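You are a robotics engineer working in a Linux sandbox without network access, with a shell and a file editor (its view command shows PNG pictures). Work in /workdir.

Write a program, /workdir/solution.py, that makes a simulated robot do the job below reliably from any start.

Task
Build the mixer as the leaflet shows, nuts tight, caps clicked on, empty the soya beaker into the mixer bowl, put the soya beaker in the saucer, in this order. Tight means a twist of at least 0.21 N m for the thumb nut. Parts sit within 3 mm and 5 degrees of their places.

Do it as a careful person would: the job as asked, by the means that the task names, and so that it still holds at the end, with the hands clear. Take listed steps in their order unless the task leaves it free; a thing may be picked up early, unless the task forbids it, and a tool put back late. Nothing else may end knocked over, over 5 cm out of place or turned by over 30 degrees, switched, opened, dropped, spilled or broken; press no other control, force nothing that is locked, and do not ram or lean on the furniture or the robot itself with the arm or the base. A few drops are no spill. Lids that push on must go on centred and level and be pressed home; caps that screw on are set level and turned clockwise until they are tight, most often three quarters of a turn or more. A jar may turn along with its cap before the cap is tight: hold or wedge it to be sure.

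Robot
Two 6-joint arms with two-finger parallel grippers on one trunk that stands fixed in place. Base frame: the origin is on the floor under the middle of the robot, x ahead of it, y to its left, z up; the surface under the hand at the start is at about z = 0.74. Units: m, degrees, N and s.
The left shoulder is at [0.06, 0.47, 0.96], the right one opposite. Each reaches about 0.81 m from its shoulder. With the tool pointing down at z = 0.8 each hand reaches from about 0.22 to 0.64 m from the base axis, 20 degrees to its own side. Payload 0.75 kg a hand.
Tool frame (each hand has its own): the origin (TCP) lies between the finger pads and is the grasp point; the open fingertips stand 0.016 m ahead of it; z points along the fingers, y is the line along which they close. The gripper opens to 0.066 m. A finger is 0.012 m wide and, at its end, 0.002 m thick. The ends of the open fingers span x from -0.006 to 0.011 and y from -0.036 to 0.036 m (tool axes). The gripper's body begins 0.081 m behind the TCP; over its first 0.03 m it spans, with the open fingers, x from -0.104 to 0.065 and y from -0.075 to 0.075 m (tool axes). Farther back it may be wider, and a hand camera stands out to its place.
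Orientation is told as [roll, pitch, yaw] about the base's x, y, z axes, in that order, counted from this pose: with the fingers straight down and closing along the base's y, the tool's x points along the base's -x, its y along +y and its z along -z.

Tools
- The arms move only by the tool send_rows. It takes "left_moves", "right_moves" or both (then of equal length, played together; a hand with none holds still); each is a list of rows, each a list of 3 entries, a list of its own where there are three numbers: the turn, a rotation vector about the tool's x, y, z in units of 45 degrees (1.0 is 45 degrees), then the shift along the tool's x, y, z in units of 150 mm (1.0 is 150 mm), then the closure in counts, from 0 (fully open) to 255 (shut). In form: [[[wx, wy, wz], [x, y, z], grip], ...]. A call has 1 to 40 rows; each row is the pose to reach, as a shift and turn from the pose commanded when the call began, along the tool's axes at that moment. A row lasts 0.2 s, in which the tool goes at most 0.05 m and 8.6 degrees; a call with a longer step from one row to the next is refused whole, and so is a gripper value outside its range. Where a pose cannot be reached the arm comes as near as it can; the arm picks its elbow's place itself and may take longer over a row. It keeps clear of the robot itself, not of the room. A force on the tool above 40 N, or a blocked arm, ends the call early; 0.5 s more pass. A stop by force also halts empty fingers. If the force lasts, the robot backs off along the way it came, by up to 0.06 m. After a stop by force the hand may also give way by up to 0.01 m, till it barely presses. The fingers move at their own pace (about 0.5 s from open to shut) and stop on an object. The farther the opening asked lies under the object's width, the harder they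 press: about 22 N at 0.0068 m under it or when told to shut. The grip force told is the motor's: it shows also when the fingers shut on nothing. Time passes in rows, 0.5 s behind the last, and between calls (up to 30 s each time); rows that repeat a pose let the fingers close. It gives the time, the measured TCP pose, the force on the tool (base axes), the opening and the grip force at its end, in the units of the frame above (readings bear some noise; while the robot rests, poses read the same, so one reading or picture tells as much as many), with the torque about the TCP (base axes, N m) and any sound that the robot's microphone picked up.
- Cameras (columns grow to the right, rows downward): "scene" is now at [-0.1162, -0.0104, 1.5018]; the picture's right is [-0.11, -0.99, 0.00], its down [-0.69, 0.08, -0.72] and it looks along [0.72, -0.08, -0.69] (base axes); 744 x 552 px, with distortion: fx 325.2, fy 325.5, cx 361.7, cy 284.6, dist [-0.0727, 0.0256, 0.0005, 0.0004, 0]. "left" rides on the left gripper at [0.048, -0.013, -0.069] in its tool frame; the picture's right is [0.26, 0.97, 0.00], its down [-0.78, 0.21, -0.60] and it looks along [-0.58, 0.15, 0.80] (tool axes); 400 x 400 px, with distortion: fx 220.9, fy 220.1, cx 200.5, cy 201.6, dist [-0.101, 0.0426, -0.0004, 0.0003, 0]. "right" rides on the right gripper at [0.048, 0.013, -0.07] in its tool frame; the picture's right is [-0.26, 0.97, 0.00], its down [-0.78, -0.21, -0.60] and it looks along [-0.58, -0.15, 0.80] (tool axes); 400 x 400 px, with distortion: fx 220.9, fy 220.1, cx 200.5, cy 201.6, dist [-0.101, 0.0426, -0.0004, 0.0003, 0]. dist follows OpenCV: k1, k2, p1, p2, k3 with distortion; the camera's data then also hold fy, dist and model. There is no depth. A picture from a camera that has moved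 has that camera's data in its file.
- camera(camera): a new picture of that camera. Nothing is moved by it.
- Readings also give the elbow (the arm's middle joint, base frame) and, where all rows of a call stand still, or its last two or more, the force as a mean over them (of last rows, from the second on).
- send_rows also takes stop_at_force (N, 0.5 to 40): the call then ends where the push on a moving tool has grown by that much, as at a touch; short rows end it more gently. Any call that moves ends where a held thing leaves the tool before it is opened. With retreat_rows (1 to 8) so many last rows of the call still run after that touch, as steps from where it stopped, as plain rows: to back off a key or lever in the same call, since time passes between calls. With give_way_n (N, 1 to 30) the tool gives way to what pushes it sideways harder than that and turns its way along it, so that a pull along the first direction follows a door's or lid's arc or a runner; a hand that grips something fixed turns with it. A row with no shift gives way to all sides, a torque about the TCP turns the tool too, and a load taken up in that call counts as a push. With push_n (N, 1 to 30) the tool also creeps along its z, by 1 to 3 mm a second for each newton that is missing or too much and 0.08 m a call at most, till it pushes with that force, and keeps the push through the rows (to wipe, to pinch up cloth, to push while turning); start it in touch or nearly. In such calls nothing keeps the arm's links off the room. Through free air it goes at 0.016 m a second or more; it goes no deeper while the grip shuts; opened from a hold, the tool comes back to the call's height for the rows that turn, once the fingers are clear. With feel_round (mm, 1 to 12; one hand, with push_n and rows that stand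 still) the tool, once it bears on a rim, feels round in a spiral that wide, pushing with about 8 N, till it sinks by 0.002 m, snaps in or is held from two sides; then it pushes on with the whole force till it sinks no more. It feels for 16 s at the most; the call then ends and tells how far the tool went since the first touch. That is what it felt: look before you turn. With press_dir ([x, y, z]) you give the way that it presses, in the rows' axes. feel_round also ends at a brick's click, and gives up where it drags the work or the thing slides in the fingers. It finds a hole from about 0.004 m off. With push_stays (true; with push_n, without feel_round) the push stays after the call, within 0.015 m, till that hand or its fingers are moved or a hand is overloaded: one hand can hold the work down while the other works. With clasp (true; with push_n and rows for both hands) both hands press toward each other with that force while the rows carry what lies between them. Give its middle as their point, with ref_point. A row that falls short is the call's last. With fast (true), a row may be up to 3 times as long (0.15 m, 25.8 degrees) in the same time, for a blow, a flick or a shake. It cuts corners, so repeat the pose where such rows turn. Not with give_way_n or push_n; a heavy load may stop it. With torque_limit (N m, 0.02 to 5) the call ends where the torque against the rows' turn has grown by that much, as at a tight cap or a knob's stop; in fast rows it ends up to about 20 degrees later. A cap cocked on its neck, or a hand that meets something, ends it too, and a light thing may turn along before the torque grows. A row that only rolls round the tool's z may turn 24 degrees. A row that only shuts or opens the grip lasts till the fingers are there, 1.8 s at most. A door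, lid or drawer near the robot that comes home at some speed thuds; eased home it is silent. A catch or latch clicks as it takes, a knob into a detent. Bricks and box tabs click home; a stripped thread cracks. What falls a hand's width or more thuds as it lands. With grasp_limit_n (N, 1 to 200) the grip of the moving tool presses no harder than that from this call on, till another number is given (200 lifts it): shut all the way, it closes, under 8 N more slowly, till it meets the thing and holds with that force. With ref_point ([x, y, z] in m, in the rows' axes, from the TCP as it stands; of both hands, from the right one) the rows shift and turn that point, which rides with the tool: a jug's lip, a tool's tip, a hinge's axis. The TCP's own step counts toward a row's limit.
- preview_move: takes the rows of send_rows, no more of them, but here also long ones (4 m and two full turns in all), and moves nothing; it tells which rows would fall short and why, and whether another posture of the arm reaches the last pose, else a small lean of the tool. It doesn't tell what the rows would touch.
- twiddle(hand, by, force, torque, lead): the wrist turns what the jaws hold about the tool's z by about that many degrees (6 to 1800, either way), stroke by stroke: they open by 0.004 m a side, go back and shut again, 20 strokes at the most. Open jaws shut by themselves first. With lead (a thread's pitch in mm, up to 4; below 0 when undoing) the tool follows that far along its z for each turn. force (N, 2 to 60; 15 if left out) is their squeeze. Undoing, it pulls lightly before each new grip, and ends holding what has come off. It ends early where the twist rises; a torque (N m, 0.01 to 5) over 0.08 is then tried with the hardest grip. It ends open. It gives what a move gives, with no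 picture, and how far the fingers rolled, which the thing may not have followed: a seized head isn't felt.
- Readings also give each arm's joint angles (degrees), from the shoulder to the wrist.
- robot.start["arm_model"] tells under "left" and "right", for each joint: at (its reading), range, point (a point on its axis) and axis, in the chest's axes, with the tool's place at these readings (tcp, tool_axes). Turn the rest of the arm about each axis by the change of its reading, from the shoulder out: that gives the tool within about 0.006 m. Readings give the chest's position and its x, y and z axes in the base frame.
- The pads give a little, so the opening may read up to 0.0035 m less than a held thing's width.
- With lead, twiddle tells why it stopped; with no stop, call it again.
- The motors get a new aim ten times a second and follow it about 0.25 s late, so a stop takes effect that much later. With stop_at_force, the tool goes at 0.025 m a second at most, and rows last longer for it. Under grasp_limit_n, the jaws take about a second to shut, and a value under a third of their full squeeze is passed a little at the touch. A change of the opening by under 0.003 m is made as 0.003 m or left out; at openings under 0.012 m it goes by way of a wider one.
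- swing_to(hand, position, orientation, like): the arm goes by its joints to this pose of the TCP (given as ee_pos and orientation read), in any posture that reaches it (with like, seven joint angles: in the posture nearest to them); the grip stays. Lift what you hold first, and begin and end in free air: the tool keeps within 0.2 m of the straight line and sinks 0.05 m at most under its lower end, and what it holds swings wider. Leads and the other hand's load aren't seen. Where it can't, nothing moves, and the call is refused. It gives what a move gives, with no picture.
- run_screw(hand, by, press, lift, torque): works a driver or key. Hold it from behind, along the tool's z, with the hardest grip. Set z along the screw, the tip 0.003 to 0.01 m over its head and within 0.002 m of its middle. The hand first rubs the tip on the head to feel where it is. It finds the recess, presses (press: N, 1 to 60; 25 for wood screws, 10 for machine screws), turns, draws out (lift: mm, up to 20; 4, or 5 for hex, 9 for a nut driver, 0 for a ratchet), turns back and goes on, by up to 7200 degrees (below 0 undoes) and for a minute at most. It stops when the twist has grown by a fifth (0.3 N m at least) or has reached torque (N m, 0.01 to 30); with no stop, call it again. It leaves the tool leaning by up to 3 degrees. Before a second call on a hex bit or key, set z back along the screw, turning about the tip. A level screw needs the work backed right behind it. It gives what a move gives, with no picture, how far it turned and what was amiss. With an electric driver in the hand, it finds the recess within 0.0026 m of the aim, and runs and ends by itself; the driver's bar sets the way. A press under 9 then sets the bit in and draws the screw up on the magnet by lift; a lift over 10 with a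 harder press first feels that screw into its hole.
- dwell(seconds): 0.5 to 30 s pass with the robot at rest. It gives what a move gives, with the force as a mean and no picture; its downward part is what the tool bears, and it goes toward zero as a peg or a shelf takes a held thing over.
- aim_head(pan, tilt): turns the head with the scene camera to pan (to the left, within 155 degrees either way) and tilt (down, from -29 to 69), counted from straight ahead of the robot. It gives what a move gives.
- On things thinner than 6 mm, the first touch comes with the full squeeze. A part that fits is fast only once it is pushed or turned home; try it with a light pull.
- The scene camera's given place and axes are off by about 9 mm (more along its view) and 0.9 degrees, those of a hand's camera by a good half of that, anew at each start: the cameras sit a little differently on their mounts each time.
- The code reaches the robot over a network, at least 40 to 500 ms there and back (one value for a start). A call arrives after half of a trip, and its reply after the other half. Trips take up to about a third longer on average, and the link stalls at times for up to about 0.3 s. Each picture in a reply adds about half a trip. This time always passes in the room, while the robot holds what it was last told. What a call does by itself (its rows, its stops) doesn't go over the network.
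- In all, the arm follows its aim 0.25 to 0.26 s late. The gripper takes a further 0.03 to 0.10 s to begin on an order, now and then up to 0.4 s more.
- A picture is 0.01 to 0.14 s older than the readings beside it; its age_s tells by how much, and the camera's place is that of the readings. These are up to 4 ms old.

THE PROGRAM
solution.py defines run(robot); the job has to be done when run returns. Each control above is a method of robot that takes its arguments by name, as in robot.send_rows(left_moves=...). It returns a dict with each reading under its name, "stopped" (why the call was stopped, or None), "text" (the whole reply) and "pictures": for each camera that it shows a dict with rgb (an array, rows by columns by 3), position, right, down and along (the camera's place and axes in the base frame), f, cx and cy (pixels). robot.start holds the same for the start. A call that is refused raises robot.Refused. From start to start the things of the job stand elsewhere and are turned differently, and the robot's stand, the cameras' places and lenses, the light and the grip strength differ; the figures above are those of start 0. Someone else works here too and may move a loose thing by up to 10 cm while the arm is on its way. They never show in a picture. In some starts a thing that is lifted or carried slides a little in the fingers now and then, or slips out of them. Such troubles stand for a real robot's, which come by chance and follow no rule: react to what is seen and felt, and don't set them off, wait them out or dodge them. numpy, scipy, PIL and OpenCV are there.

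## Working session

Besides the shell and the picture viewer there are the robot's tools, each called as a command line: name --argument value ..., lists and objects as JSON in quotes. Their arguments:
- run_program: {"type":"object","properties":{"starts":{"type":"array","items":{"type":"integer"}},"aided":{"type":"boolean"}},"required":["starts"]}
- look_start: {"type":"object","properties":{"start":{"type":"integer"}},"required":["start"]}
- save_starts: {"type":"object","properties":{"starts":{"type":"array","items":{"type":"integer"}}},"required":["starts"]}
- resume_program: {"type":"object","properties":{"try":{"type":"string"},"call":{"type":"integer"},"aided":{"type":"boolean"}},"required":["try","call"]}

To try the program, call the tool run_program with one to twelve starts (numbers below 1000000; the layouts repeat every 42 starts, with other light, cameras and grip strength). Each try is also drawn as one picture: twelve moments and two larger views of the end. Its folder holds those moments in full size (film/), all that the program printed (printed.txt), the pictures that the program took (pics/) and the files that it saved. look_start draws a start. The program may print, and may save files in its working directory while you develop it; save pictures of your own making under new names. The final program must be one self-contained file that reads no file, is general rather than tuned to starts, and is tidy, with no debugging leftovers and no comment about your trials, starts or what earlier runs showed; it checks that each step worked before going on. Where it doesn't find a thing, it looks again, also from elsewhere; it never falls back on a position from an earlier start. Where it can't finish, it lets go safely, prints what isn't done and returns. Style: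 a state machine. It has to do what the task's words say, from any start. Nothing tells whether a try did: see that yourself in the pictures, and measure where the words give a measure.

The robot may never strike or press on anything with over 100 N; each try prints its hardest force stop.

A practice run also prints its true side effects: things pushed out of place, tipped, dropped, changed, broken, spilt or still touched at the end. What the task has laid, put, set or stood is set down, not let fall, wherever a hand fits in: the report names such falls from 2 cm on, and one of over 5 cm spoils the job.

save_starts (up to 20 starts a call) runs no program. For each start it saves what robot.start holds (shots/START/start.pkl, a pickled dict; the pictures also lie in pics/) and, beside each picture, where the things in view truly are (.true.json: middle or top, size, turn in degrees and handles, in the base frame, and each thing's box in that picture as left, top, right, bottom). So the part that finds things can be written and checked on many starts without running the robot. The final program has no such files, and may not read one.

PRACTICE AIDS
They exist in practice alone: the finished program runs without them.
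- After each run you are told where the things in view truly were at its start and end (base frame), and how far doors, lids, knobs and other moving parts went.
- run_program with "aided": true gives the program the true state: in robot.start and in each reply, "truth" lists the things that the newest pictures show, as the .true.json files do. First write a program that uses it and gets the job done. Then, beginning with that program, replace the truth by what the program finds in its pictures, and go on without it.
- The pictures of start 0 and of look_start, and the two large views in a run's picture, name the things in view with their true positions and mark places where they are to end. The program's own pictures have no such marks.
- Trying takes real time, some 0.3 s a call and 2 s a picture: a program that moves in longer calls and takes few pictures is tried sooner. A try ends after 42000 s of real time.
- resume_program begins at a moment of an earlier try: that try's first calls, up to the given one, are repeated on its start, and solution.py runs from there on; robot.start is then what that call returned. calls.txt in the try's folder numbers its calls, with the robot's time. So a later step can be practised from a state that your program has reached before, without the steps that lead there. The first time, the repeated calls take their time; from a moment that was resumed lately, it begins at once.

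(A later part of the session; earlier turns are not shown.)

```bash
    costs = 0.5 * ((reach - 0.42) / 0.12) ** 2 + 2 * soft(room, 0.05, 0.012) ** 2 + soft(xy[:, 0], 0.32, 0.26)
    costs[(room < 0.012) | (xy[:, 0] < 0.27) | (reach > 0.72)] = np.inf
    for _ in range(most):
        k = costs.argmin()
        if np.isfinite(costs[k]):
            yield costs[k], resting_pose(shape, R, xy[k], TABLE_Z)
            costs[np.linalg.norm(xy - xy[k], axis=1) < 0.06] = np.inf


def ways_to_rest(thing):
    """Upright, and on its side as well unless it stands upright now; in every heading that matters."""
    kind = thing.kind
    turns = [rot_z(yaw * DEG) for yaw in range(0, round(kind.period / DEG) or 1, 15)]
    if kind.topples and thing.pose[2, 2] < 0.5:
        turns += [rot_z(yaw * DEG) @ ON_ITS_SIDE for yaw in range(0, 360, 30)]
    return turns


def plan_staging(hands, thing, targets, rise):
    """The best way to put the thing where it is handier for going on to the targets.
    The plan's cost is that of both ways."""
    room_map, targets, spots = thing.world.room_map(thing), np.array(targets), []
    turns = ways_to_rest(thing)
    finisher = min(hands, key=lambda hand: norm(hand.shoulder - targets[0][:3, 3]))
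    for R in turns:
        for cost, T in free_spots(thing, R, room_map, finisher.shoulder, 30 if (R == turns[0]).all() and len(turns) != 12 else 8):
            ways = list(grasps(thing.kind, T))
            onward = min(carrying_costs(hand, ways, T, targets[::1 + len(targets) // 12], rise, 1).min() for hand in hands)
            spots.append([cost + min(onward, HOPELESS - 5 * T[2, 2]), T, cost, False])
    for _ in range(8):
        spots = sorted(spots, key=first)[:150]
        poses = [(T, spot) for spot in spots for T in thing.kind.alike(spot[1])]
        plan = spots and plan_carry(hands, thing, thing.pose, [T for T, _ in poses], LIFT,
                                    np.array([spot[0] for _, spot in poses]), rough=True)
        if not plan:
            return None
        spot = next(spot for T, spot in poses if (T == plan.target).all())
        if spot[3]:
            break
        onward = plan_carry(hands, thing, spot[1], targets, rise, foresee=True)
        cost = spot[2] + (onward.cost if onward else HOPELESS - 5 * spot[1][2, 2])
        plan, worse = plan._replace(cost=plan.cost + cost - spot[0]), cost > spot[0] + 0.7
        spot[0], spot[3] = cost, True
        if not worse:
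            break
    return plan


def take_hold(thing, plan):
    """Brings the fingers round the thing, looking at it twice on the way, and closes them."""
    hand, planned = plan.hand, thing.pose

    def goal(back):
        return backed(thing.pose @ plan.grasp.entry, back)

    def confirm():
        if not hand.look(thing, others=2) and not hand.look(thing, others=0):
            thing.known = False
            raise Setback("the %s is not where it was seen" % thing.name)
        if norm(thing.pose[:3, 3] - planned[:3, 3]) > 12 * MM:
            raise Setback("the %s lies elsewhere than planned for" % thing.name)

    hand.set_grip(plan.opening)
    hand.travel(goal(plan.back))
    confirm()
    hand.settle(goal(plan.back), across=2.5 * MM, along=8 * MM, lean=3 * DEG, tries=2)
    hand.move(goal(0.018))
    hand.check()
    confirm()
    hand.settle(goal(0.018), across=1.2 * MM, along=5 * MM, lean=1.5 * DEG, tries=3)
    hand.move(goal(0), 0.01)
    hand.settle(goal(0), across=1.2 * MM, along=1.0 * MM, lean=1.5 * DEG, tries=3)
    hand.check()
    hand.take(thing, plan.grasp)


def pick_up(thing, plan):
    hand, world, start = plan.hand, thing.world, thing.pose
    take_hold(thing, plan)
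    if thing.name == "sleeve" and start[2, 2] > 0.9 and start[2, 3] > TABLE_Z + 4 * MM:
        world.pegs.append((PEG, start))
    hand.lift(LIFT)
    hand.check()
    hand.look(thing, others=1)


def resting_tool_pose(thing, target, tool_axes):
    """The tool's pose, near the planned turn tool_axes, that holds the thing as it would rest at target."""
    R = target[:3, :3] if thing.kind.period else tool_axes @ thing.local[:3, :3]
    R = rot_between(R[:, 2], target[:3, 2]) @ R
    return pose(R, apply(target, thing.shape.centre) - R @ thing.shape.centre) @ inv(thing.local)


def set_down(hand, target, tool_axes, support=None):
    """Lowers what the hand holds till it rests at target, lets go and draws back."""
    thing, around = hand.held, [support] if support else []
    local = inv(support.pose) @ target if support else target

    def goal(height):
        return raised(resting_tool_pose(thing, support.pose @ local if support else local, tool_axes), height)

    hand.travel(goal(LIFT))
    if not hand.look(*around, thing) and support and support.missed:
        support.known = False
        raise Setback("the %s is not where it was seen" % support.name)
    hand.move(goal(HOVER + 2 * MM), 0.01)
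    hand.check()
    foot = apply(thing.local, thing.shape.centre)
    hand.settle(goal(0), foot, across=2 * MM, along=3 * MM, lean=1.5 * DEG, tries=3, hover=HOVER + 2 * MM)
    for _ in range(3):
        aim = min(apply(hand.pose, foot)[2], apply(goal(0), foot)[2]) - 6 * MM
        hand.dip(foot, apply(hand.pose, foot)[2] - aim)
        hand.check()
        if apply(hand.pose, foot)[2] > aim + 2.5 * MM:
            break
    hand.relax()
    hand.let_go()
    thing.reset(thing.estimator, resting_pose(thing.shape, rot_between(thing.pose[:3, 2], target[:3, 2]) @ thing.pose[:3, :3],
                                              thing.middle[:2], TABLE_Z + 3 * MM * bool(support)),
                variances([2.5, 2.5, 0.2 + bool(support)], [0.05, 0.05, 3]))
    hand.withdraw()
    thing.known = hand.look(thing)
    thing.examined = thing.known and target[2, 2] > 0.9


def put_aside(hand):
    """Sets what the hand holds on a free spot, the same way up as it is held."""
    thing, world = hand.held, hand.world
    room_map, obstacles, options = world.room_map(), world.obstacles(), []
    axis = thing.pose[:3, 2]
    level = UP if axis[2] > 0.7 or not thing.kind.topples else -UP if axis[2] < -0.7 else axis * [1, 1, 0]
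    for yaw in range(0, 360, 20):
        R = rot_z(yaw * DEG) @ rot_between(axis, level) @ thing.pose[:3, :3]
        for cost, target in free_spots(thing, R, room_map, hand.shoulder, 12):
            T = target @ inv(thing.local)
            options.append((cost + hand.strain(T) + hand.strain(raised(T, LIFT)), target, T))
    for cost, target, T in sorted(options, key=first)[:60]:
        if cost < np.inf and exit_room(hand, obstacles, T, hand.pinch, LIFT) > 0 and hand.route(raised(T, LIFT)):
            return set_down(hand, target, T[:3, :3])
    raise Setback("there is no free spot for the %s" % thing.name)
E
python - <<'E'
p='/workdir/src/h_world.py'; s=open(p).read()
s=s.replace('''        self.wall = wall
        self.clouds = [(apply(T, shape.centre), shape.radius, apply(T, shape.cloud)) for shape, T in bodies]
''','''        self.wall, self.clouds = wall, []
        for body in bodies:
            self.add(*body)

    def add(self, shape, T):
        self.clouds.append((apply(T, shape.centre), shape.radius, apply(T, shape.cloud)))
''')
open(p,'w').write(s)
p='/workdir/src/i_hand.py'; s=open(p).read()
a=s.index('    def take(self')
s=s[:a]+'''    def take(self, thing, grasp):
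        """Closes the fingers on the thing, and tells the filter where that leaves it in the hand."""
        pinch = self.pinch = grasp.pinch
        self.set_grip(0, 2)
        if abs(self.gap - pinch.width) > 4.5 * MM:
            self.set_grip(min(pinch.width + 12 * MM, self.OPENING), 2)
            thing.examined = False
            raise Setback("the fingers did not close on the %s as meant" % thing.name)
        local, R = inv(self.pose) @ thing.pose, inv(grasp.held)[:3, :3]
        if not thing.kind.period and not pinch.closing[2]:
            R = rot_between(R[:, 2], local[:3, 2] * [1, 0, 1]) @ R
        point = apply(grasp.held, [PAD_X, 0, pinch.depth])
        A = np.eye(6)
        A[:3, 3:] = skew(R @ point)
        thing.reset(self, pose(R, apply(local, point) * [1, 0, 1] - R @ point),
                    A @ variances([1.5, 0.5, 1.5], [1.5, 2.5, 1.5]) @ A.T)
        self.held, self.held_gap = thing, self.gap

    def let_go(self):
        thing, self.held = self.held, None
        thing.attach(self.estimator)
        self.set_grip(min(self.pinch.width + (7 if self.pinch.width == HUB_WALL * MM else 12) * MM, self.OPENING), 2)

    def lift(self, height):
        """Goes straight up, drawing in toward the shoulder where the reach asks for it."""
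        inward = unit((self.shoulder - self.pose[:3, 3]) * [1, 1, 0])
        goals = (nudged(self.pose, np.r_[UP + inward * share, 0, 0, 0] * height) for share in (0, 0.2, 0.5, 1))
        self.move(next((goal for goal in goals if self.straight(goal)), self.pose), 0.012)

    def withdraw(self, distance=0.035):
        """Draws the open fingers back along themselves."""
        if self.straight(backed(self.pose, distance)):
            self.move(backed(self.pose, distance), 0.012)
        else:
            self.lift(distance)
'''
open(p,'w').write(s)
E
cat > src/k_seat.py <<'E'
# ---------------------------------------------------------------------------
# Fitting a held part onto a pin or into a hole, tightening nuts, pressing caps home
# ---------------------------------------------------------------------------

# Where a part belongs: its pose on a parent, the height over that pose at which it first has to
# find its way in, the height from which it comes down, and how high it may stay when let go.
Seat = namedtuple("Seat", "parent local entry rise proud")

SEARCH = [np.zeros(3)] * 2 + [rot_z(a * DEG)[:, 0] * r * MM for r, turns in
                              ((1.2, (0, 180, 60, 240, 120, 300)), (0, (0,)), (2.3, range(30, 1100, 135)))
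                              for a in turns]
PITCH = 1.25 * MM


class Fitting:
    """Brings the part in a hand down to its seat."""

    def __init__(self, hand, seat, plan):
        self.hand, self.seat, self.thing = hand, seat, hand.held
        self.local = inv(seat.parent.pose) @ plan.target
        self.tool_axes = (plan.target @ plan.grasp.held)[:3, :3]
        self.offset, self.rattles = np.zeros(3), 0

    @property
    def foot(self):
        return self.thing.local[:3, 3]

    @property
    def height(self):
        return (self.thing.pose - self.seat.parent.pose @ self.local)[2, 3]

    def goal(self, height):
        """The tool's pose that holds the part upright at a height over its seat."""
        seated = self.seat.parent.pose @ self.local
        R = seated[:3, :3] if self.thing.kind.period else self.tool_axes @ self.thing.local[:3, :3]
        return pose(rot_between(R[:, 2], UP) @ R, seated[:3, 3] + self.offset + UP * height) @ inv(self.thing.local)

    def look(self):
        return self.hand.look(self.seat.parent, self.thing, others=2)

    def approach(self):
        hand, seat = self.hand, self.seat
        hand.travel(self.goal(seat.rise + 0.02))
        self.look()
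        hand.move(self.goal(seat.rise + 0.006))
        hand.check()
        self.look()
        if seat.rise > seat.entry + MM:
            hand.settle(self.goal(seat.rise + HOVER), self.foot, across=1.2 * MM, tries=3)
            hand.move(self.goal(seat.entry + HOVER), 0.008, contact=True)
            hand.check()
            self.look()

    def find_way_in(self, entry, depth=7 * MM):
        """Pecks at the entry, on and then around where it is seen, until the part sinks in."""
        hand, middle = self.hand, self.offset
        for count, offset in enumerate(SEARCH):
            self.offset = middle + offset
            hand.settle(self.goal(entry), self.foot, across=0.7 * MM, along=2 * MM, tries=4, hover=HOVER)
            hand.dip(self.foot, self.height - entry + depth)
            hand.check()
            self.pecked(entry)
            if self.height < max(entry - 0.5 * depth, 1.5 * MM):
                self.offset = middle + offset / 2
                return True
            hand.dip(self.foot, -HOVER)
            if count % 2 == 0:
                self.look()
        return False

    def pecked(self, entry):
        pass

    def sink(self):
        """Goes on down till the part is home or something stops it."""
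        hand, proud = self.hand, self.seat.proud
        while self.height > proud + 6 * MM:
            aim = max(self.height - 20 * MM, proud)
            hand.move(self.goal(aim), 0.008, contact=True)
            hand.check()
            if self.height > aim + 4 * MM:
                break
        for push in (5 * MM, 10 * MM):
            hand.dip(self.foot, np.clip(self.height - proud + 2 * MM, 0, 5 * MM) + push)
            hand.check()
            if self.height < proud:
                break
        hand.relax()

    def rattle(self, reach, turn, bearing=6 * MM):
        """Bears lightly on the part and sways it to and fro through the middle of its play."""
        hand, path = self.hand, []
        goal = self.goal(self.height - bearing)
        foot = apply(goal, self.foot)
        for k in range(25):
            sway = rot_z(k * 10 * DEG + self.rattles)[:, 0] * reach * np.sin(k * np.pi / 3)
            R = rot_z(turn * np.sin(k * np.pi / 4))
            path.append(hand.readings_for(pose(R, foot - R @ foot + sway) @ goal))
        self.rattles += 1
        hand.follow(path, contact=True)
        hand.check()

    def work_down(self):
        """Works the part down past every ledge on its way. True if it gets home."""
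        for _ in range(6):
            self.sink()
            if self.height < self.seat.proud + 0.5 * MM:
                return True
            self.rattle(6 * MM, 2.5 * DEG * bool(self.thing.kind.period))
        return False

    def let_go(self):
        """Leaves the part on its parent, draws back and looks at it."""
        hand, thing, seat = self.hand, self.thing, self.seat
        height = max(self.height, 0)
        hand.let_go()
        R = self.local[:3, :3] if thing.kind.period else np.eye(3)
        thing.reset(seat.parent, pose(R, seat.local[:3, 3] + UP * height / 2),
                    variances([0.6, 0.6, 1 + height / MM], [0.4, 0.4, 2]))
        hand.withdraw()
        return hand.look(seat.parent, thing)


def tighten(hand, nut, seat):
    """Runs a nut down its thread stroke by stroke and then pulls it tight. True if it bears the twist."""
    stand, axis_point = seat.parent, np.array([0, 0, 12 * MM])
    height = np.clip((nut.local - seat.local)[2, 3], 0, 7 * MM)

    def over_nut(above, roll):
        T = raised(pose(TOOL_DOWN, apply(stand.pose, seat.local[:3, 3])), height + 19 * MM + above)
        for _ in range(2):
            T = T @ pose(rot_z(roll - hand.readings_for(T)[5]))
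        return T

    def roll(by, step, **options):
        start, count = hand.command.copy(), int(abs(by) / step) + 1
        sinking = np.eye(6)[1] * -PITCH / (2 * np.pi) / hand.levers(axis_point)[2, 1] * bool(options)
        return hand.send([start + (np.eye(6)[5] + sinking) * by * (k + 1) / count for k in range(count)], **options)

    hand.set_grip(0.042)
    hand.travel(over_nut(0.03, -150 * DEG))
    for stroke in range(14):
        hand.look(stand, nut, others=1)
        if stroke == 0:
            hand.settle(over_nut(0.03, -150 * DEG), axis_point, across=1.5 * MM, along=5 * MM, tries=2)
            hand.move(over_nut(0, -150 * DEG), 0.01)
        hand.settle(over_nut(0, -150 * DEG), axis_point, across=1.2 * MM, along=1.2 * MM, tries=3)
        hand.check()
        hand.set_grip(0, 2)
        if not 0.022 < hand.gap < 0.03:
            hand.set_grip(0.042, 2)
            raise Setback("the fingers did not close on the nut")
        if height > 6 * MM:
            hand.dip(axis_point, 4 * MM)
        start = hand.q[5]
        roll(295 * DEG, 12 * DEG, torque_limit=0.15)
        stopped, turned, twist = hand.stopped, hand.q[5] - start, 0.0
        height = max(0.0, height - turned / (2 * np.pi) * PITCH)
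        while stopped and hand.command[5] < hand.HIGHEST[5] and hand.q[5] - start - turned < 15 * DEG and twist < 0.42:
            hand.ramp(hand.command + np.eye(6)[5] * 3 * DEG, 1, 2)
            twist = max(twist, -hand.twist)
        hand.relax()
        hand.set_grip(0.042, 2)
        nut.local = raised(nut.local, height - (nut.local - seat.local)[2, 3])
        nut.loosen(variances([0, 0, 1.0], 0))
        if twist > 0.36:
            hand.withdraw()
            hand.look(stand, nut)
            return (nut.local - seat.local)[2, 3] < 2 * MM
        roll(-150 * DEG - hand.q[5], 22 * DEG)
        hand.check()
        hand.look(nut, others=0)
        height = np.clip((nut.local - seat.local)[2, 3], 0, 7 * MM)
    hand.withdraw()
    return False


def press(hand, cap):
    """Presses on a cap with the fingertips, harder and harder till it clicks. True if it does."""
    obstacles, options = hand.world.obstacles(cap), []

    def on_top(R, above):
        return pose(R, apply(cap.pose, UP * cap.shape.corners[:, 2].max()) + UP * above - R @ TIP)

    for yaw, lean in itertools.product(range(0, 360, 20), (0, -8, 8, -15, 15)):
        T = on_top(rot_z(yaw * DEG) @ rot_y(lean * DEG) @ TOOL_DOWN, 0)
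        if hand.clearance(obstacles, raised(T, -8 * MM), 5 * MM) > 3 * MM:
            options.append((hand.strain(T) + hand.strain(raised(T, 0.03)) + hand.view_cost(T) + (lean / 10) ** 2, T))
    R = min(options, key=first, default=(0, hand.home))[1][:3, :3]
    hand.set_grip(0.03)
    hand.travel(on_top(R, 0.028))
    hand.move(on_top(R, 0.01))
    if not hand.look(cap.parent, cap) and not hand.look(cap):
        raise Setback("the %s does not show on its pin" % cap.name)
    hand.set_grip(5 * MM, 2)
    hand.settle(on_top(R, 0), TIP, across=0.8 * MM, hover=HOVER)
    hand.dip(TIP, 2 * HOVER)
    hand.heard, touch = "", apply(hand.pose, TIP)
    for force in range(6, 35, 4):
        hand.bear(hand.q, -UP * force, TIP)
        if "click" in hand.heard or hand.stopped or norm((apply(hand.pose, TIP) - touch)[:2]) > 6 * MM:
            break
    clicked = "click" in hand.heard
    hand.relax(4)
    hand.lift(0.02)
    hand.set_grip(0.03)
    cap.loosen(variances([0, 0, 4], 0))
    hand.look(cap.parent, cap)
    return clicked
E
cat > src/l_walk.py <<'E'
# ---------------------------------------------------------------------------
# Walking the stand, by its posts, to where the right hand can work on it from straight above
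# ---------------------------------------------------------------------------

# A pull on the post at one end (1 or -1) by a way on the table, and the stand's places (x, y, heading) on it.
Drag = namedtuple("Drag", "end way places")
POST = POST_X * MM
PLATE = np.array([0.145, 0.075])
TRAIL = 0.24
DRAGS = np.array([(end, bearing * DEG, length) for end in (1, -1) for bearing in range(0, 360, 15)
                  for length in (0.025, 0.045, 0.07, 0.1, 0.14, 0.18)])


def along(angles):
    return np.stack([np.cos(angles), np.sin(angles)], -1)


def place_of(T):
    return np.r_[T[:2, 3], heading(T[:, 0])]


def pose_at(place):
    return pose(rot_z(place[2]), np.r_[place[:2], TABLE_Z])


def dragged(places, end, bearing, length):
    """Where the stand gets to: it follows the pulled post as a trailer does."""
    pointing = places[..., 2] + np.pi * (end < 0)
    post = places[..., :2] + POST * along(pointing) + along(bearing) * length[..., None]
    off = wrap(pointing - bearing)
    turn = 2 * np.arctan(np.tan(off / 2) * np.exp(-length / TRAIL)) - off
    return np.concatenate([post - POST * along(pointing + turn), (places[..., 2] + turn)[..., None]], -1)


def plate_distances(places, points):
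    """How far the points lie outside the stand's plate, for each of its places."""
    off, axis = points - places[..., None, :2], along(places[..., None, 2])
    beyond = np.abs(np.stack([(off * axis).sum(-1), (off * axis[..., ::-1] * [-1, 1]).sum(-1)], -1)) - PLATE
    return np.linalg.norm(np.maximum(beyond, 0), axis=-1)


def unhandiness(places, left, right):
    """How badly places suit the work: both posts are for the right hand, the middle for the left as well."""
    posts = places[..., None, :2] + POST * along(places[..., None, 2]) * [[1], [-1]]
    reach = np.linalg.norm(posts - right.shoulder[:2], axis=-1)
    across = np.linalg.norm(places[..., :2] - left.shoulder[:2], axis=-1)
    return ((np.maximum(reach - 0.515, 0) / 0.03) ** 2 + (np.maximum(0.31 - posts[..., 0], 0) / 0.02) ** 2).sum(-1) + (
        np.maximum(across - 0.68, 0) / 0.04) ** 2


def pull_costs(hand, posts, bearing):
    """How awkward it is to pull posts; an arm reaches less far for a pull along itself."""
    off = posts - hand.shoulder[:2]
    radial = np.abs((unit(off) * along(bearing)).sum(-1))
    beyond = np.linalg.norm(off, axis=-1) - (0.72 - 0.07 * soft(radial, 0.5, 1))
    return np.where((beyond < 0) & (posts[..., 0] > 0.27), soft(beyond, -0.06, 0), np.inf)


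def plan_walks(hands, stand):
    """Walks, best first, as their cost, their drags and the things that have to make way."""
    world, walks = stand.world, []
    things = [thing for thing in world.standing(stand) if thing.loose]
    outlines = []
    for thing in things:
        points = apply(thing.pose, thing.shape.cloud)
        points = points[points[:, 2] < TABLE_Z + 0.14, :2]
        outlines.append(points[np.unique(np.round(points / 0.02), axis=0, return_index=True)[1]].astype(np.float32))
    bother = np.array([{"bridge": 3, "bowl": 4}.get(thing.name, 1.5) if thing.kind.pinches else 1e3 for thing in things])
    beam = [(0.0, place_of(stand.pose), [], np.zeros(len(things), bool))]
    end, bearing, length = DRAGS.T
    for _ in range(4):
        steps = []
        for spent, place, drags, hit in beam:
            places = np.stack([dragged(place, end, bearing, length * share) for share in (0, 0.25, 0.5, 0.75, 1)], 1)
            posts = places[..., :2] + POST * along(places[..., 2]) * end[:, None, None]
            axial = np.cos(place[2] - bearing) * end
            cost = spent + 1 + 3 * length + 0.7 * np.abs(axial) ** 3 + np.min(
                [pull_costs(hand, posts, bearing[:, None]).max(1) for hand in hands], 0)
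            corners = places[:, -1, 0] - np.abs(along(places[:, -1, 2])) @ PLATE
            for k in np.flatnonzero(np.isfinite(cost) & (axial > -0.55) & (corners > world.table[0, 0] + 0.01)):
                steps.append([cost[k] + 2 * np.log1p(unhandiness(places[k, -1], *hands)), cost[k], hit,
                              drags + [Drag(end[k], along(bearing[k]) * length[k], places[k])]])
        steps = sorted(steps, key=first)[:2500]
        swept = np.array([step[3][-1].places[1:] for step in steps], np.float32).reshape(-1, 4, 3)
        room = np.array([plate_distances(swept, outline).min((1, 2)) for outline in outlines]).T
        beam, taken = [], set()
        for step, hit in zip(steps, room < 0.02):
            step[2] = step[2] | hit
            step[0] += step[2] @ bother
        for rank, spent, hit, drags in sorted(steps, key=first):
            place = drags[-1].places[-1]
            walks.append((spent + hit @ bother + unhandiness(place, *hands), drags, hit))
            cell = tuple(np.round(place / [0.02, 0.02, 0.15]))
            if rank < 1e3 and cell not in taken and len(beam) < 60:
                taken.add(cell)
                beam.append((spent, place, drags, hit))
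    return [(cost, drags, list(itertools.compress(things, hit)))
            for cost, drags, hit in sorted(walks, key=first)[:300] if cost < 1e3]


def plan_pull(hands, stand, drag, *gone):
    """The hand and the tool's first pose for a drag, with the post crossing a finger that pushes it; or None."""
    obstacles, options = stand.world.obstacles(stand, *gone), []
    post, way = apply(stand.pose, [POST * drag.end, 0, 0]), np.r_[drag.way, 0]
    for skew_angle, side, lean, height in itertools.product(range(-45, 46, 15), (0, 180), (30, 45, 58), (0.06, 0.085)):
        for sign in (1, -1):
            R = rot_z(heading(way) + (90 + side + skew_angle) * DEG) @ rot_y(sign * lean * DEG) @ TOOL_DOWN
            T = pose(R, post + UP * height - R @ [PAD_X, 0, -2 * MM])
            poses = np.array([backed(T, 0.05)] + [nudged(T, np.r_[way * share, 0, 0, 0]) for share in (0, 0.33, 0.66, 1)])
            for hand in hands:
                cost = hand.strain(poses).max() + 0.3 * hand.view_cost(T) + (skew_angle / 40) ** 2 + 10 * height
                options.append((cost, hand, poses))
    for cost, hand, poses in sorted(options, key=first):
        if cost < 12 and all(hand.clearance(obstacles, T, 0.034) > 0.012 for T in poses):
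            far_posts = [pose_at(place) @ pose(p=(-POST * drag.end, 0, 0)) for place in drag.places[[0, 0, 2, 2, 4]]]
            if all(hand.clearance(Obstacles([(BARE_POST, far)], -1), T, 0.034) > 0.012 for far, T in zip(far_posts, poses)):
                return hand, poses[1]
    return None


def pull(hand, stand, drag, grasp):
    """Takes the post and draws it along, pushing harder only as long as it lags."""
    local = inv(stand.pose) @ grasp
    hand.set_grip(0.034)
    for back in (0.05, 0.025):
        (hand.travel if back > 0.03 else hand.move)(backed(stand.pose @ local, back))
        if not hand.look(stand) and not hand.look(stand):
            raise Setback("the stand is not where it was seen")
    hand.move(stand.pose @ local, 0.01)
    hand.settle(stand.pose @ local, across=2 * MM, along=3 * MM, lean=2 * DEG, tries=2)
    hand.check()
    hand.set_grip(0, 2)
    try:
        if not 3 * MM < hand.gap < 12 * MM:
            raise Setback("the fingers did not close on the post")
        start, force, way = hand.pose, np.zeros(3), np.r_[drag.way, 0]
        for _ in range(8 + int(norm(way) / 0.01)):
            done = (hand.pose - start)[:3, 3] @ unit(way)
            if done > norm(way) - 4 * MM or hand.stopped or hand.gap < 3 * MM:
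                break
            aim = nudged(start, np.r_[unit(way) * min(done + 0.02, norm(way)), 0, 0, 0])
            hand.bear(hand.readings_for(aim), force, np.zeros(3))
            force = force + 220 * (aim - hand.pose)[:3, 3] * [1, 1, 0]
            force *= min(1, 28 / max(norm(force), 1))
        hand.relax(3)
        moved = (hand.pose - start)[:2, 3]
        place = dragged(place_of(stand.pose), np.array(drag.end), np.array(heading(moved)), np.array(norm(moved)))
        A = np.eye(6)
        A[:3, 3:] = skew(np.r_[along(place[2]) * POST * drag.end, 0])
        stand.reset(stand.estimator, pose_at(place), A @ variances([4, 4, 0.2], [0.05, 0.05, 1.5 + 25 * norm(moved)]) @ A.T)
    finally:
        hand.set_grip(0.04, 2)
        hand.withdraw(0.05)
E
cat > src/m_pour.py <<'E'
# ---------------------------------------------------------------------------
# Pouring from the beaker into the bowl, beside the bridge
# ---------------------------------------------------------------------------

# The beaker's tilt, how far its lip is then from the bridge's middle line, and the lip's height on the stand.
POUR = np.array([(0, 56, 186), (15, 56, 176), (30, 55, 156), (45, 54, 131), (60, 53, 116), (75, 52, 106),
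                 (90, 52, 100), (105, 53, 99), (118, 55, 99)]) * [DEG, MM, MM]
LIP = np.array([27.9, 0, 85]) * MM


def pouring_poses(side, slant, steps=POUR):
    """The beaker's poses on the stand, its x toward the lip; it tips at a slant to the way to the bridge."""
    toward = rot_z(-side * np.pi / 2 + slant)
    return np.array([pose(toward @ rot_y(tilt), np.array([-toward[0, 0] * 0.02, side * out, height]) -
                          toward @ rot_y(tilt) @ LIP) for tilt, out, height in steps])


def pouring_options(hand, beaker, stand, holds):
    """Ways to pour that keep clear of the mixer, best first: cost, hold, side, slant and the hold's turn."""
    obstacles, options = beaker.world.obstacles(beaker), []
    spins = np.array([pose(rot_z(angle * DEG)) for angle in range(0, 360, 10)])
    for (k, hold), side, slant in itertools.product(enumerate(holds), (1, -1), np.arange(-60, 61, 15) * DEG):
        tools = (stand.pose @ pouring_poses(side, slant))[None] @ (spins @ hold)[:, None]
        jumps = np.abs(np.diff(hand.readings_for(tools), axis=1)).max((1, 2))
        costs = hand.strain(tools).mean(1) + (slant / (45 * DEG)) ** 2 + np.where(jumps < 45 * DEG, jumps, np.inf)
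        options += [(cost, k, side, slant, spin, poses) for cost, spin, poses in zip(costs, spins, tools) if cost < 15]
    for cost, k, side, slant, spin, poses in sorted(options, key=first):
        if all(hand.clearance(obstacles, T, 0.056, False) > 8 * MM for T in poses[::-1]):
            yield cost, k, side, slant, spin


def plan_pour(hand, beaker, stand):
    """A grasp with which the hand can pick the beaker up and pour, or None."""
    ways = {way.lean * np.sign(way.held[2, 0]): way for way in grasps(beaker.kind, beaker.pose)}
    holds, best, tried = [way.held for way in ways.values()], None, set()
    for cost, k, side, slant, spin in pouring_options(hand, beaker, stand, holds):
        if best and cost > best.cost or len(tried) == len(holds):
            break
        if k not in tried:
            tried.add(k)
            first_pose = stand.pose @ pouring_poses(side, slant)[0] @ spin
            plan = plan_carry([hand], beaker, beaker.pose, beaker.kind.alike(first_pose), 0.0, cost,
                              only=lambda way: abs(way.held[2, 0] - holds[k][2, 0]) < 0.01)
            best = plan if plan and (not best or plan.cost < best.cost) else best
    return best


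def pour(hand, stand):
    """Tips the beaker slowly over the bowl, shakes it a little, and rights it again."""
    beaker = hand.held
    option = next(pouring_options(hand, beaker, stand, [inv(beaker.local)]), None)
    if option is None:
        raise Setback("the beaker can't be poured as it is held")
    _, _, side, slant, spin = option
    tilts = np.r_[0:45:7.5, 45:118:2.5, 118] * DEG
    steps = np.column_stack([np.interp(tilts, POUR[:, 0], column) for column in POUR.T])

    def tools():
        return stand.pose @ pouring_poses(side, slant, steps) @ spin @ inv(beaker.local)

    hand.travel(tools()[0])
    hand.look(stand, beaker)
    lip = apply(beaker.local @ inv(spin), LIP)
    for part in np.split(np.arange(len(tilts)), [1, 6, 14]):
        hand.follow(list(hand.readings_for(tools()[part]).repeat(1 + (part[0] > 5), 0)))
        hand.check()
        hand.settle(tools()[part[-1]], lip, across=3 * MM, along=3 * MM, lean=3 * DEG, tries=1)
    path = hand.readings_for(tools())
    hand.follow([path[k] for k in (-1, -1, -4, -1, -4, -1, -1, -1, -1)] + list(path[:6:-3]) + list(path[6::-1]))
    hand.check()


def shows_beans(view, beaker):
    """Whether the beaker's floor shows anything but its own plain colour; None if it can't be seen."""
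    floor = np.array([rot_z(a * DEG)[:, 0] * r * MM + UP * 6 * MM for r in range(0, 20, 2) for a in range(0, 360, 15)])
    pixels, shown = view.pixels_of(apply(beaker.pose, floor))
    shown &= ~beaker.shape.hides(apply(inv(beaker.pose), view.pose[:3, 3]), floor, -2 * MM)
    if shown.mean() < 0.6:
        return None
    return sample(view.looks(MATERIALS.index("orange")), pixels[None, shown]).mean() < 0.9
E
python - <<'E'
p='/workdir/src/j_carry.py'; s=open(p).read()
s=s.replace("extra=0.0, rough=False, foresee=False):","extra=0.0, rough=False, foresee=False, only=None):").replace("list(grasps(thing.kind, start, rough))","list(filter(only, grasps(thing.kind, start, rough)))")
open(p,'w').write(s)
p='/workdir/src/d_parts.py'; s=open(p).read()
s=s.replace('''MIXER = (''','''BARE_POST = Shape().disc(4, 0, POST_TOP, "steel").finish()
MIXER = (''')
open(p,'w').write(s)
E
```

```text
(no output)
```

```bash
cd /workdir && ls -la src dev && wc -l src/*.py
```

```text
dev:
total 2120
drwxr-xr-x  2 agent agent    4096 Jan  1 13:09 .
drwxr-xr-x 10 agent agent    4096 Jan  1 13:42 ..
-rw-r--r--  1 agent agent     989 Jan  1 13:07 aid.py
-rw-r--r--  1 agent agent    1400 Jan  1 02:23 base0.py
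-rw-r--r--  1 agent agent     250 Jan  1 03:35 build.py
-rw-r--r--  1 agent agent    3604 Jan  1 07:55 bundle.py
-rw-r--r--  1 agent agent    1644 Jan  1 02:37 carm.py
-rw-r--r--  1 agent agent     300 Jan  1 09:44 ck.py
-rw-r--r--  1 agent agent     452 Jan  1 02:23 e1.py
-rw-r--r--  1 agent agent    1340 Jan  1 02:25 e2.py
-rw-r--r--  1 agent agent    1671 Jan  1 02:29 e3.py
-rw-r--r--  1 agent agent     675 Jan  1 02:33 e4.py
-rw-r--r--  1 agent agent    1007 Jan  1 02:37 e5.py
-rw-r--r--  1 agent agent     692 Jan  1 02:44 e6.py
-rw-r--r--  1 agent agent    3293 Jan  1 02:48 e7.py
-rw-r--r--  1 agent agent    1806 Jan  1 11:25 fits.py
-rw-r--r--  1 agent agent     863 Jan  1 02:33 jarm.py
-rw-r--r--  1 agent agent    2361 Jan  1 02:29 kin.py
-rw-r--r--  1 agent agent    1163 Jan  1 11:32 lay.py
-rw-r--r--  1 agent agent    2172 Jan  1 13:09 lib.py
-rw-r--r--  1 agent agent    6311 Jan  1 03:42 models.py
-rw-r--r--  1 agent agent    1011 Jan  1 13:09 replay.py
-rw-r--r--  1 agent agent    1459 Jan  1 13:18 s1.py
-rw-r--r--  1 agent agent 2041316 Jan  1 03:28 views.pkl
-rw-r--r--  1 agent agent    1034 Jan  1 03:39 x1.py
-rw-r--r--  1 agent agent    3559 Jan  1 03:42 x2.py
-rw-r--r--  1 agent agent    3271 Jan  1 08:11 x3.py
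-rw-r--r--  1 agent agent    2097 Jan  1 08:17 x4.py
-rw-r--r--  1 agent agent    1041 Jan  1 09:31 x5.py
-rw-r--r--  1 agent agent    3855 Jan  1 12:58 x6.py
-rw-r--r--  1 agent agent     845 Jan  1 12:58 y.py

src:
total 152
drwxr-xr-x  2 agent agent  4096 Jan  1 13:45 .
drwxr-xr-x 10 agent agent  4096 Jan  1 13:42 ..
-rw-r--r--  1 agent agent  2600 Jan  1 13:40 a_geom.py
-rw-r--r--  1 agent agent  9451 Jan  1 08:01 b_shape.py
-rw-r--r--  1 agent agent 12844 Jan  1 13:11 c_picture.py
-rw-r--r--  1 agent agent  8590 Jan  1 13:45 d_parts.py
-rw-r--r--  1 agent agent  2915 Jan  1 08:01 e_estimator.py
-rw-r--r--  1 agent agent 14213 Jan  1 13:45 f_arm.py
-rw-r--r--  1 agent agent  7133 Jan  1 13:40 g_sight.py
-rw-r--r--  1 agent agent  3450 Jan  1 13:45 h_world.py
-rw-r--r--  1 agent agent  9502 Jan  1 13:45 h_x_find.py
-rw-r--r--  1 agent agent 11933 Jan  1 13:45 i_hand.py
-rw-r--r--  1 agent agent 10346 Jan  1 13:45 j_carry.py
-rw-r--r--  1 agent agent  9100 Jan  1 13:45 k_seat.py
-rw-r--r--  1 agent agent  8398 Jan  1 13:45 l_walk.py
-rw-r--r--  1 agent agent  4517 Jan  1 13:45 m_pour.py
   115 src/a_geom.py
   175 src/b_shape.py
   237 src/c_picture.py
   181 src/d_parts.py
    86 src/e_estimator.py
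   289 src/f_arm.py
   179 src/g_sight.py
    82 src/h_world.py
   184 src/h_x_find.py
   229 src/i_hand.py
   205 src/j_carry.py
   209 src/k_seat.py
   153 src/l_walk.py
    80 src/m_pour.py
  2404 total
```

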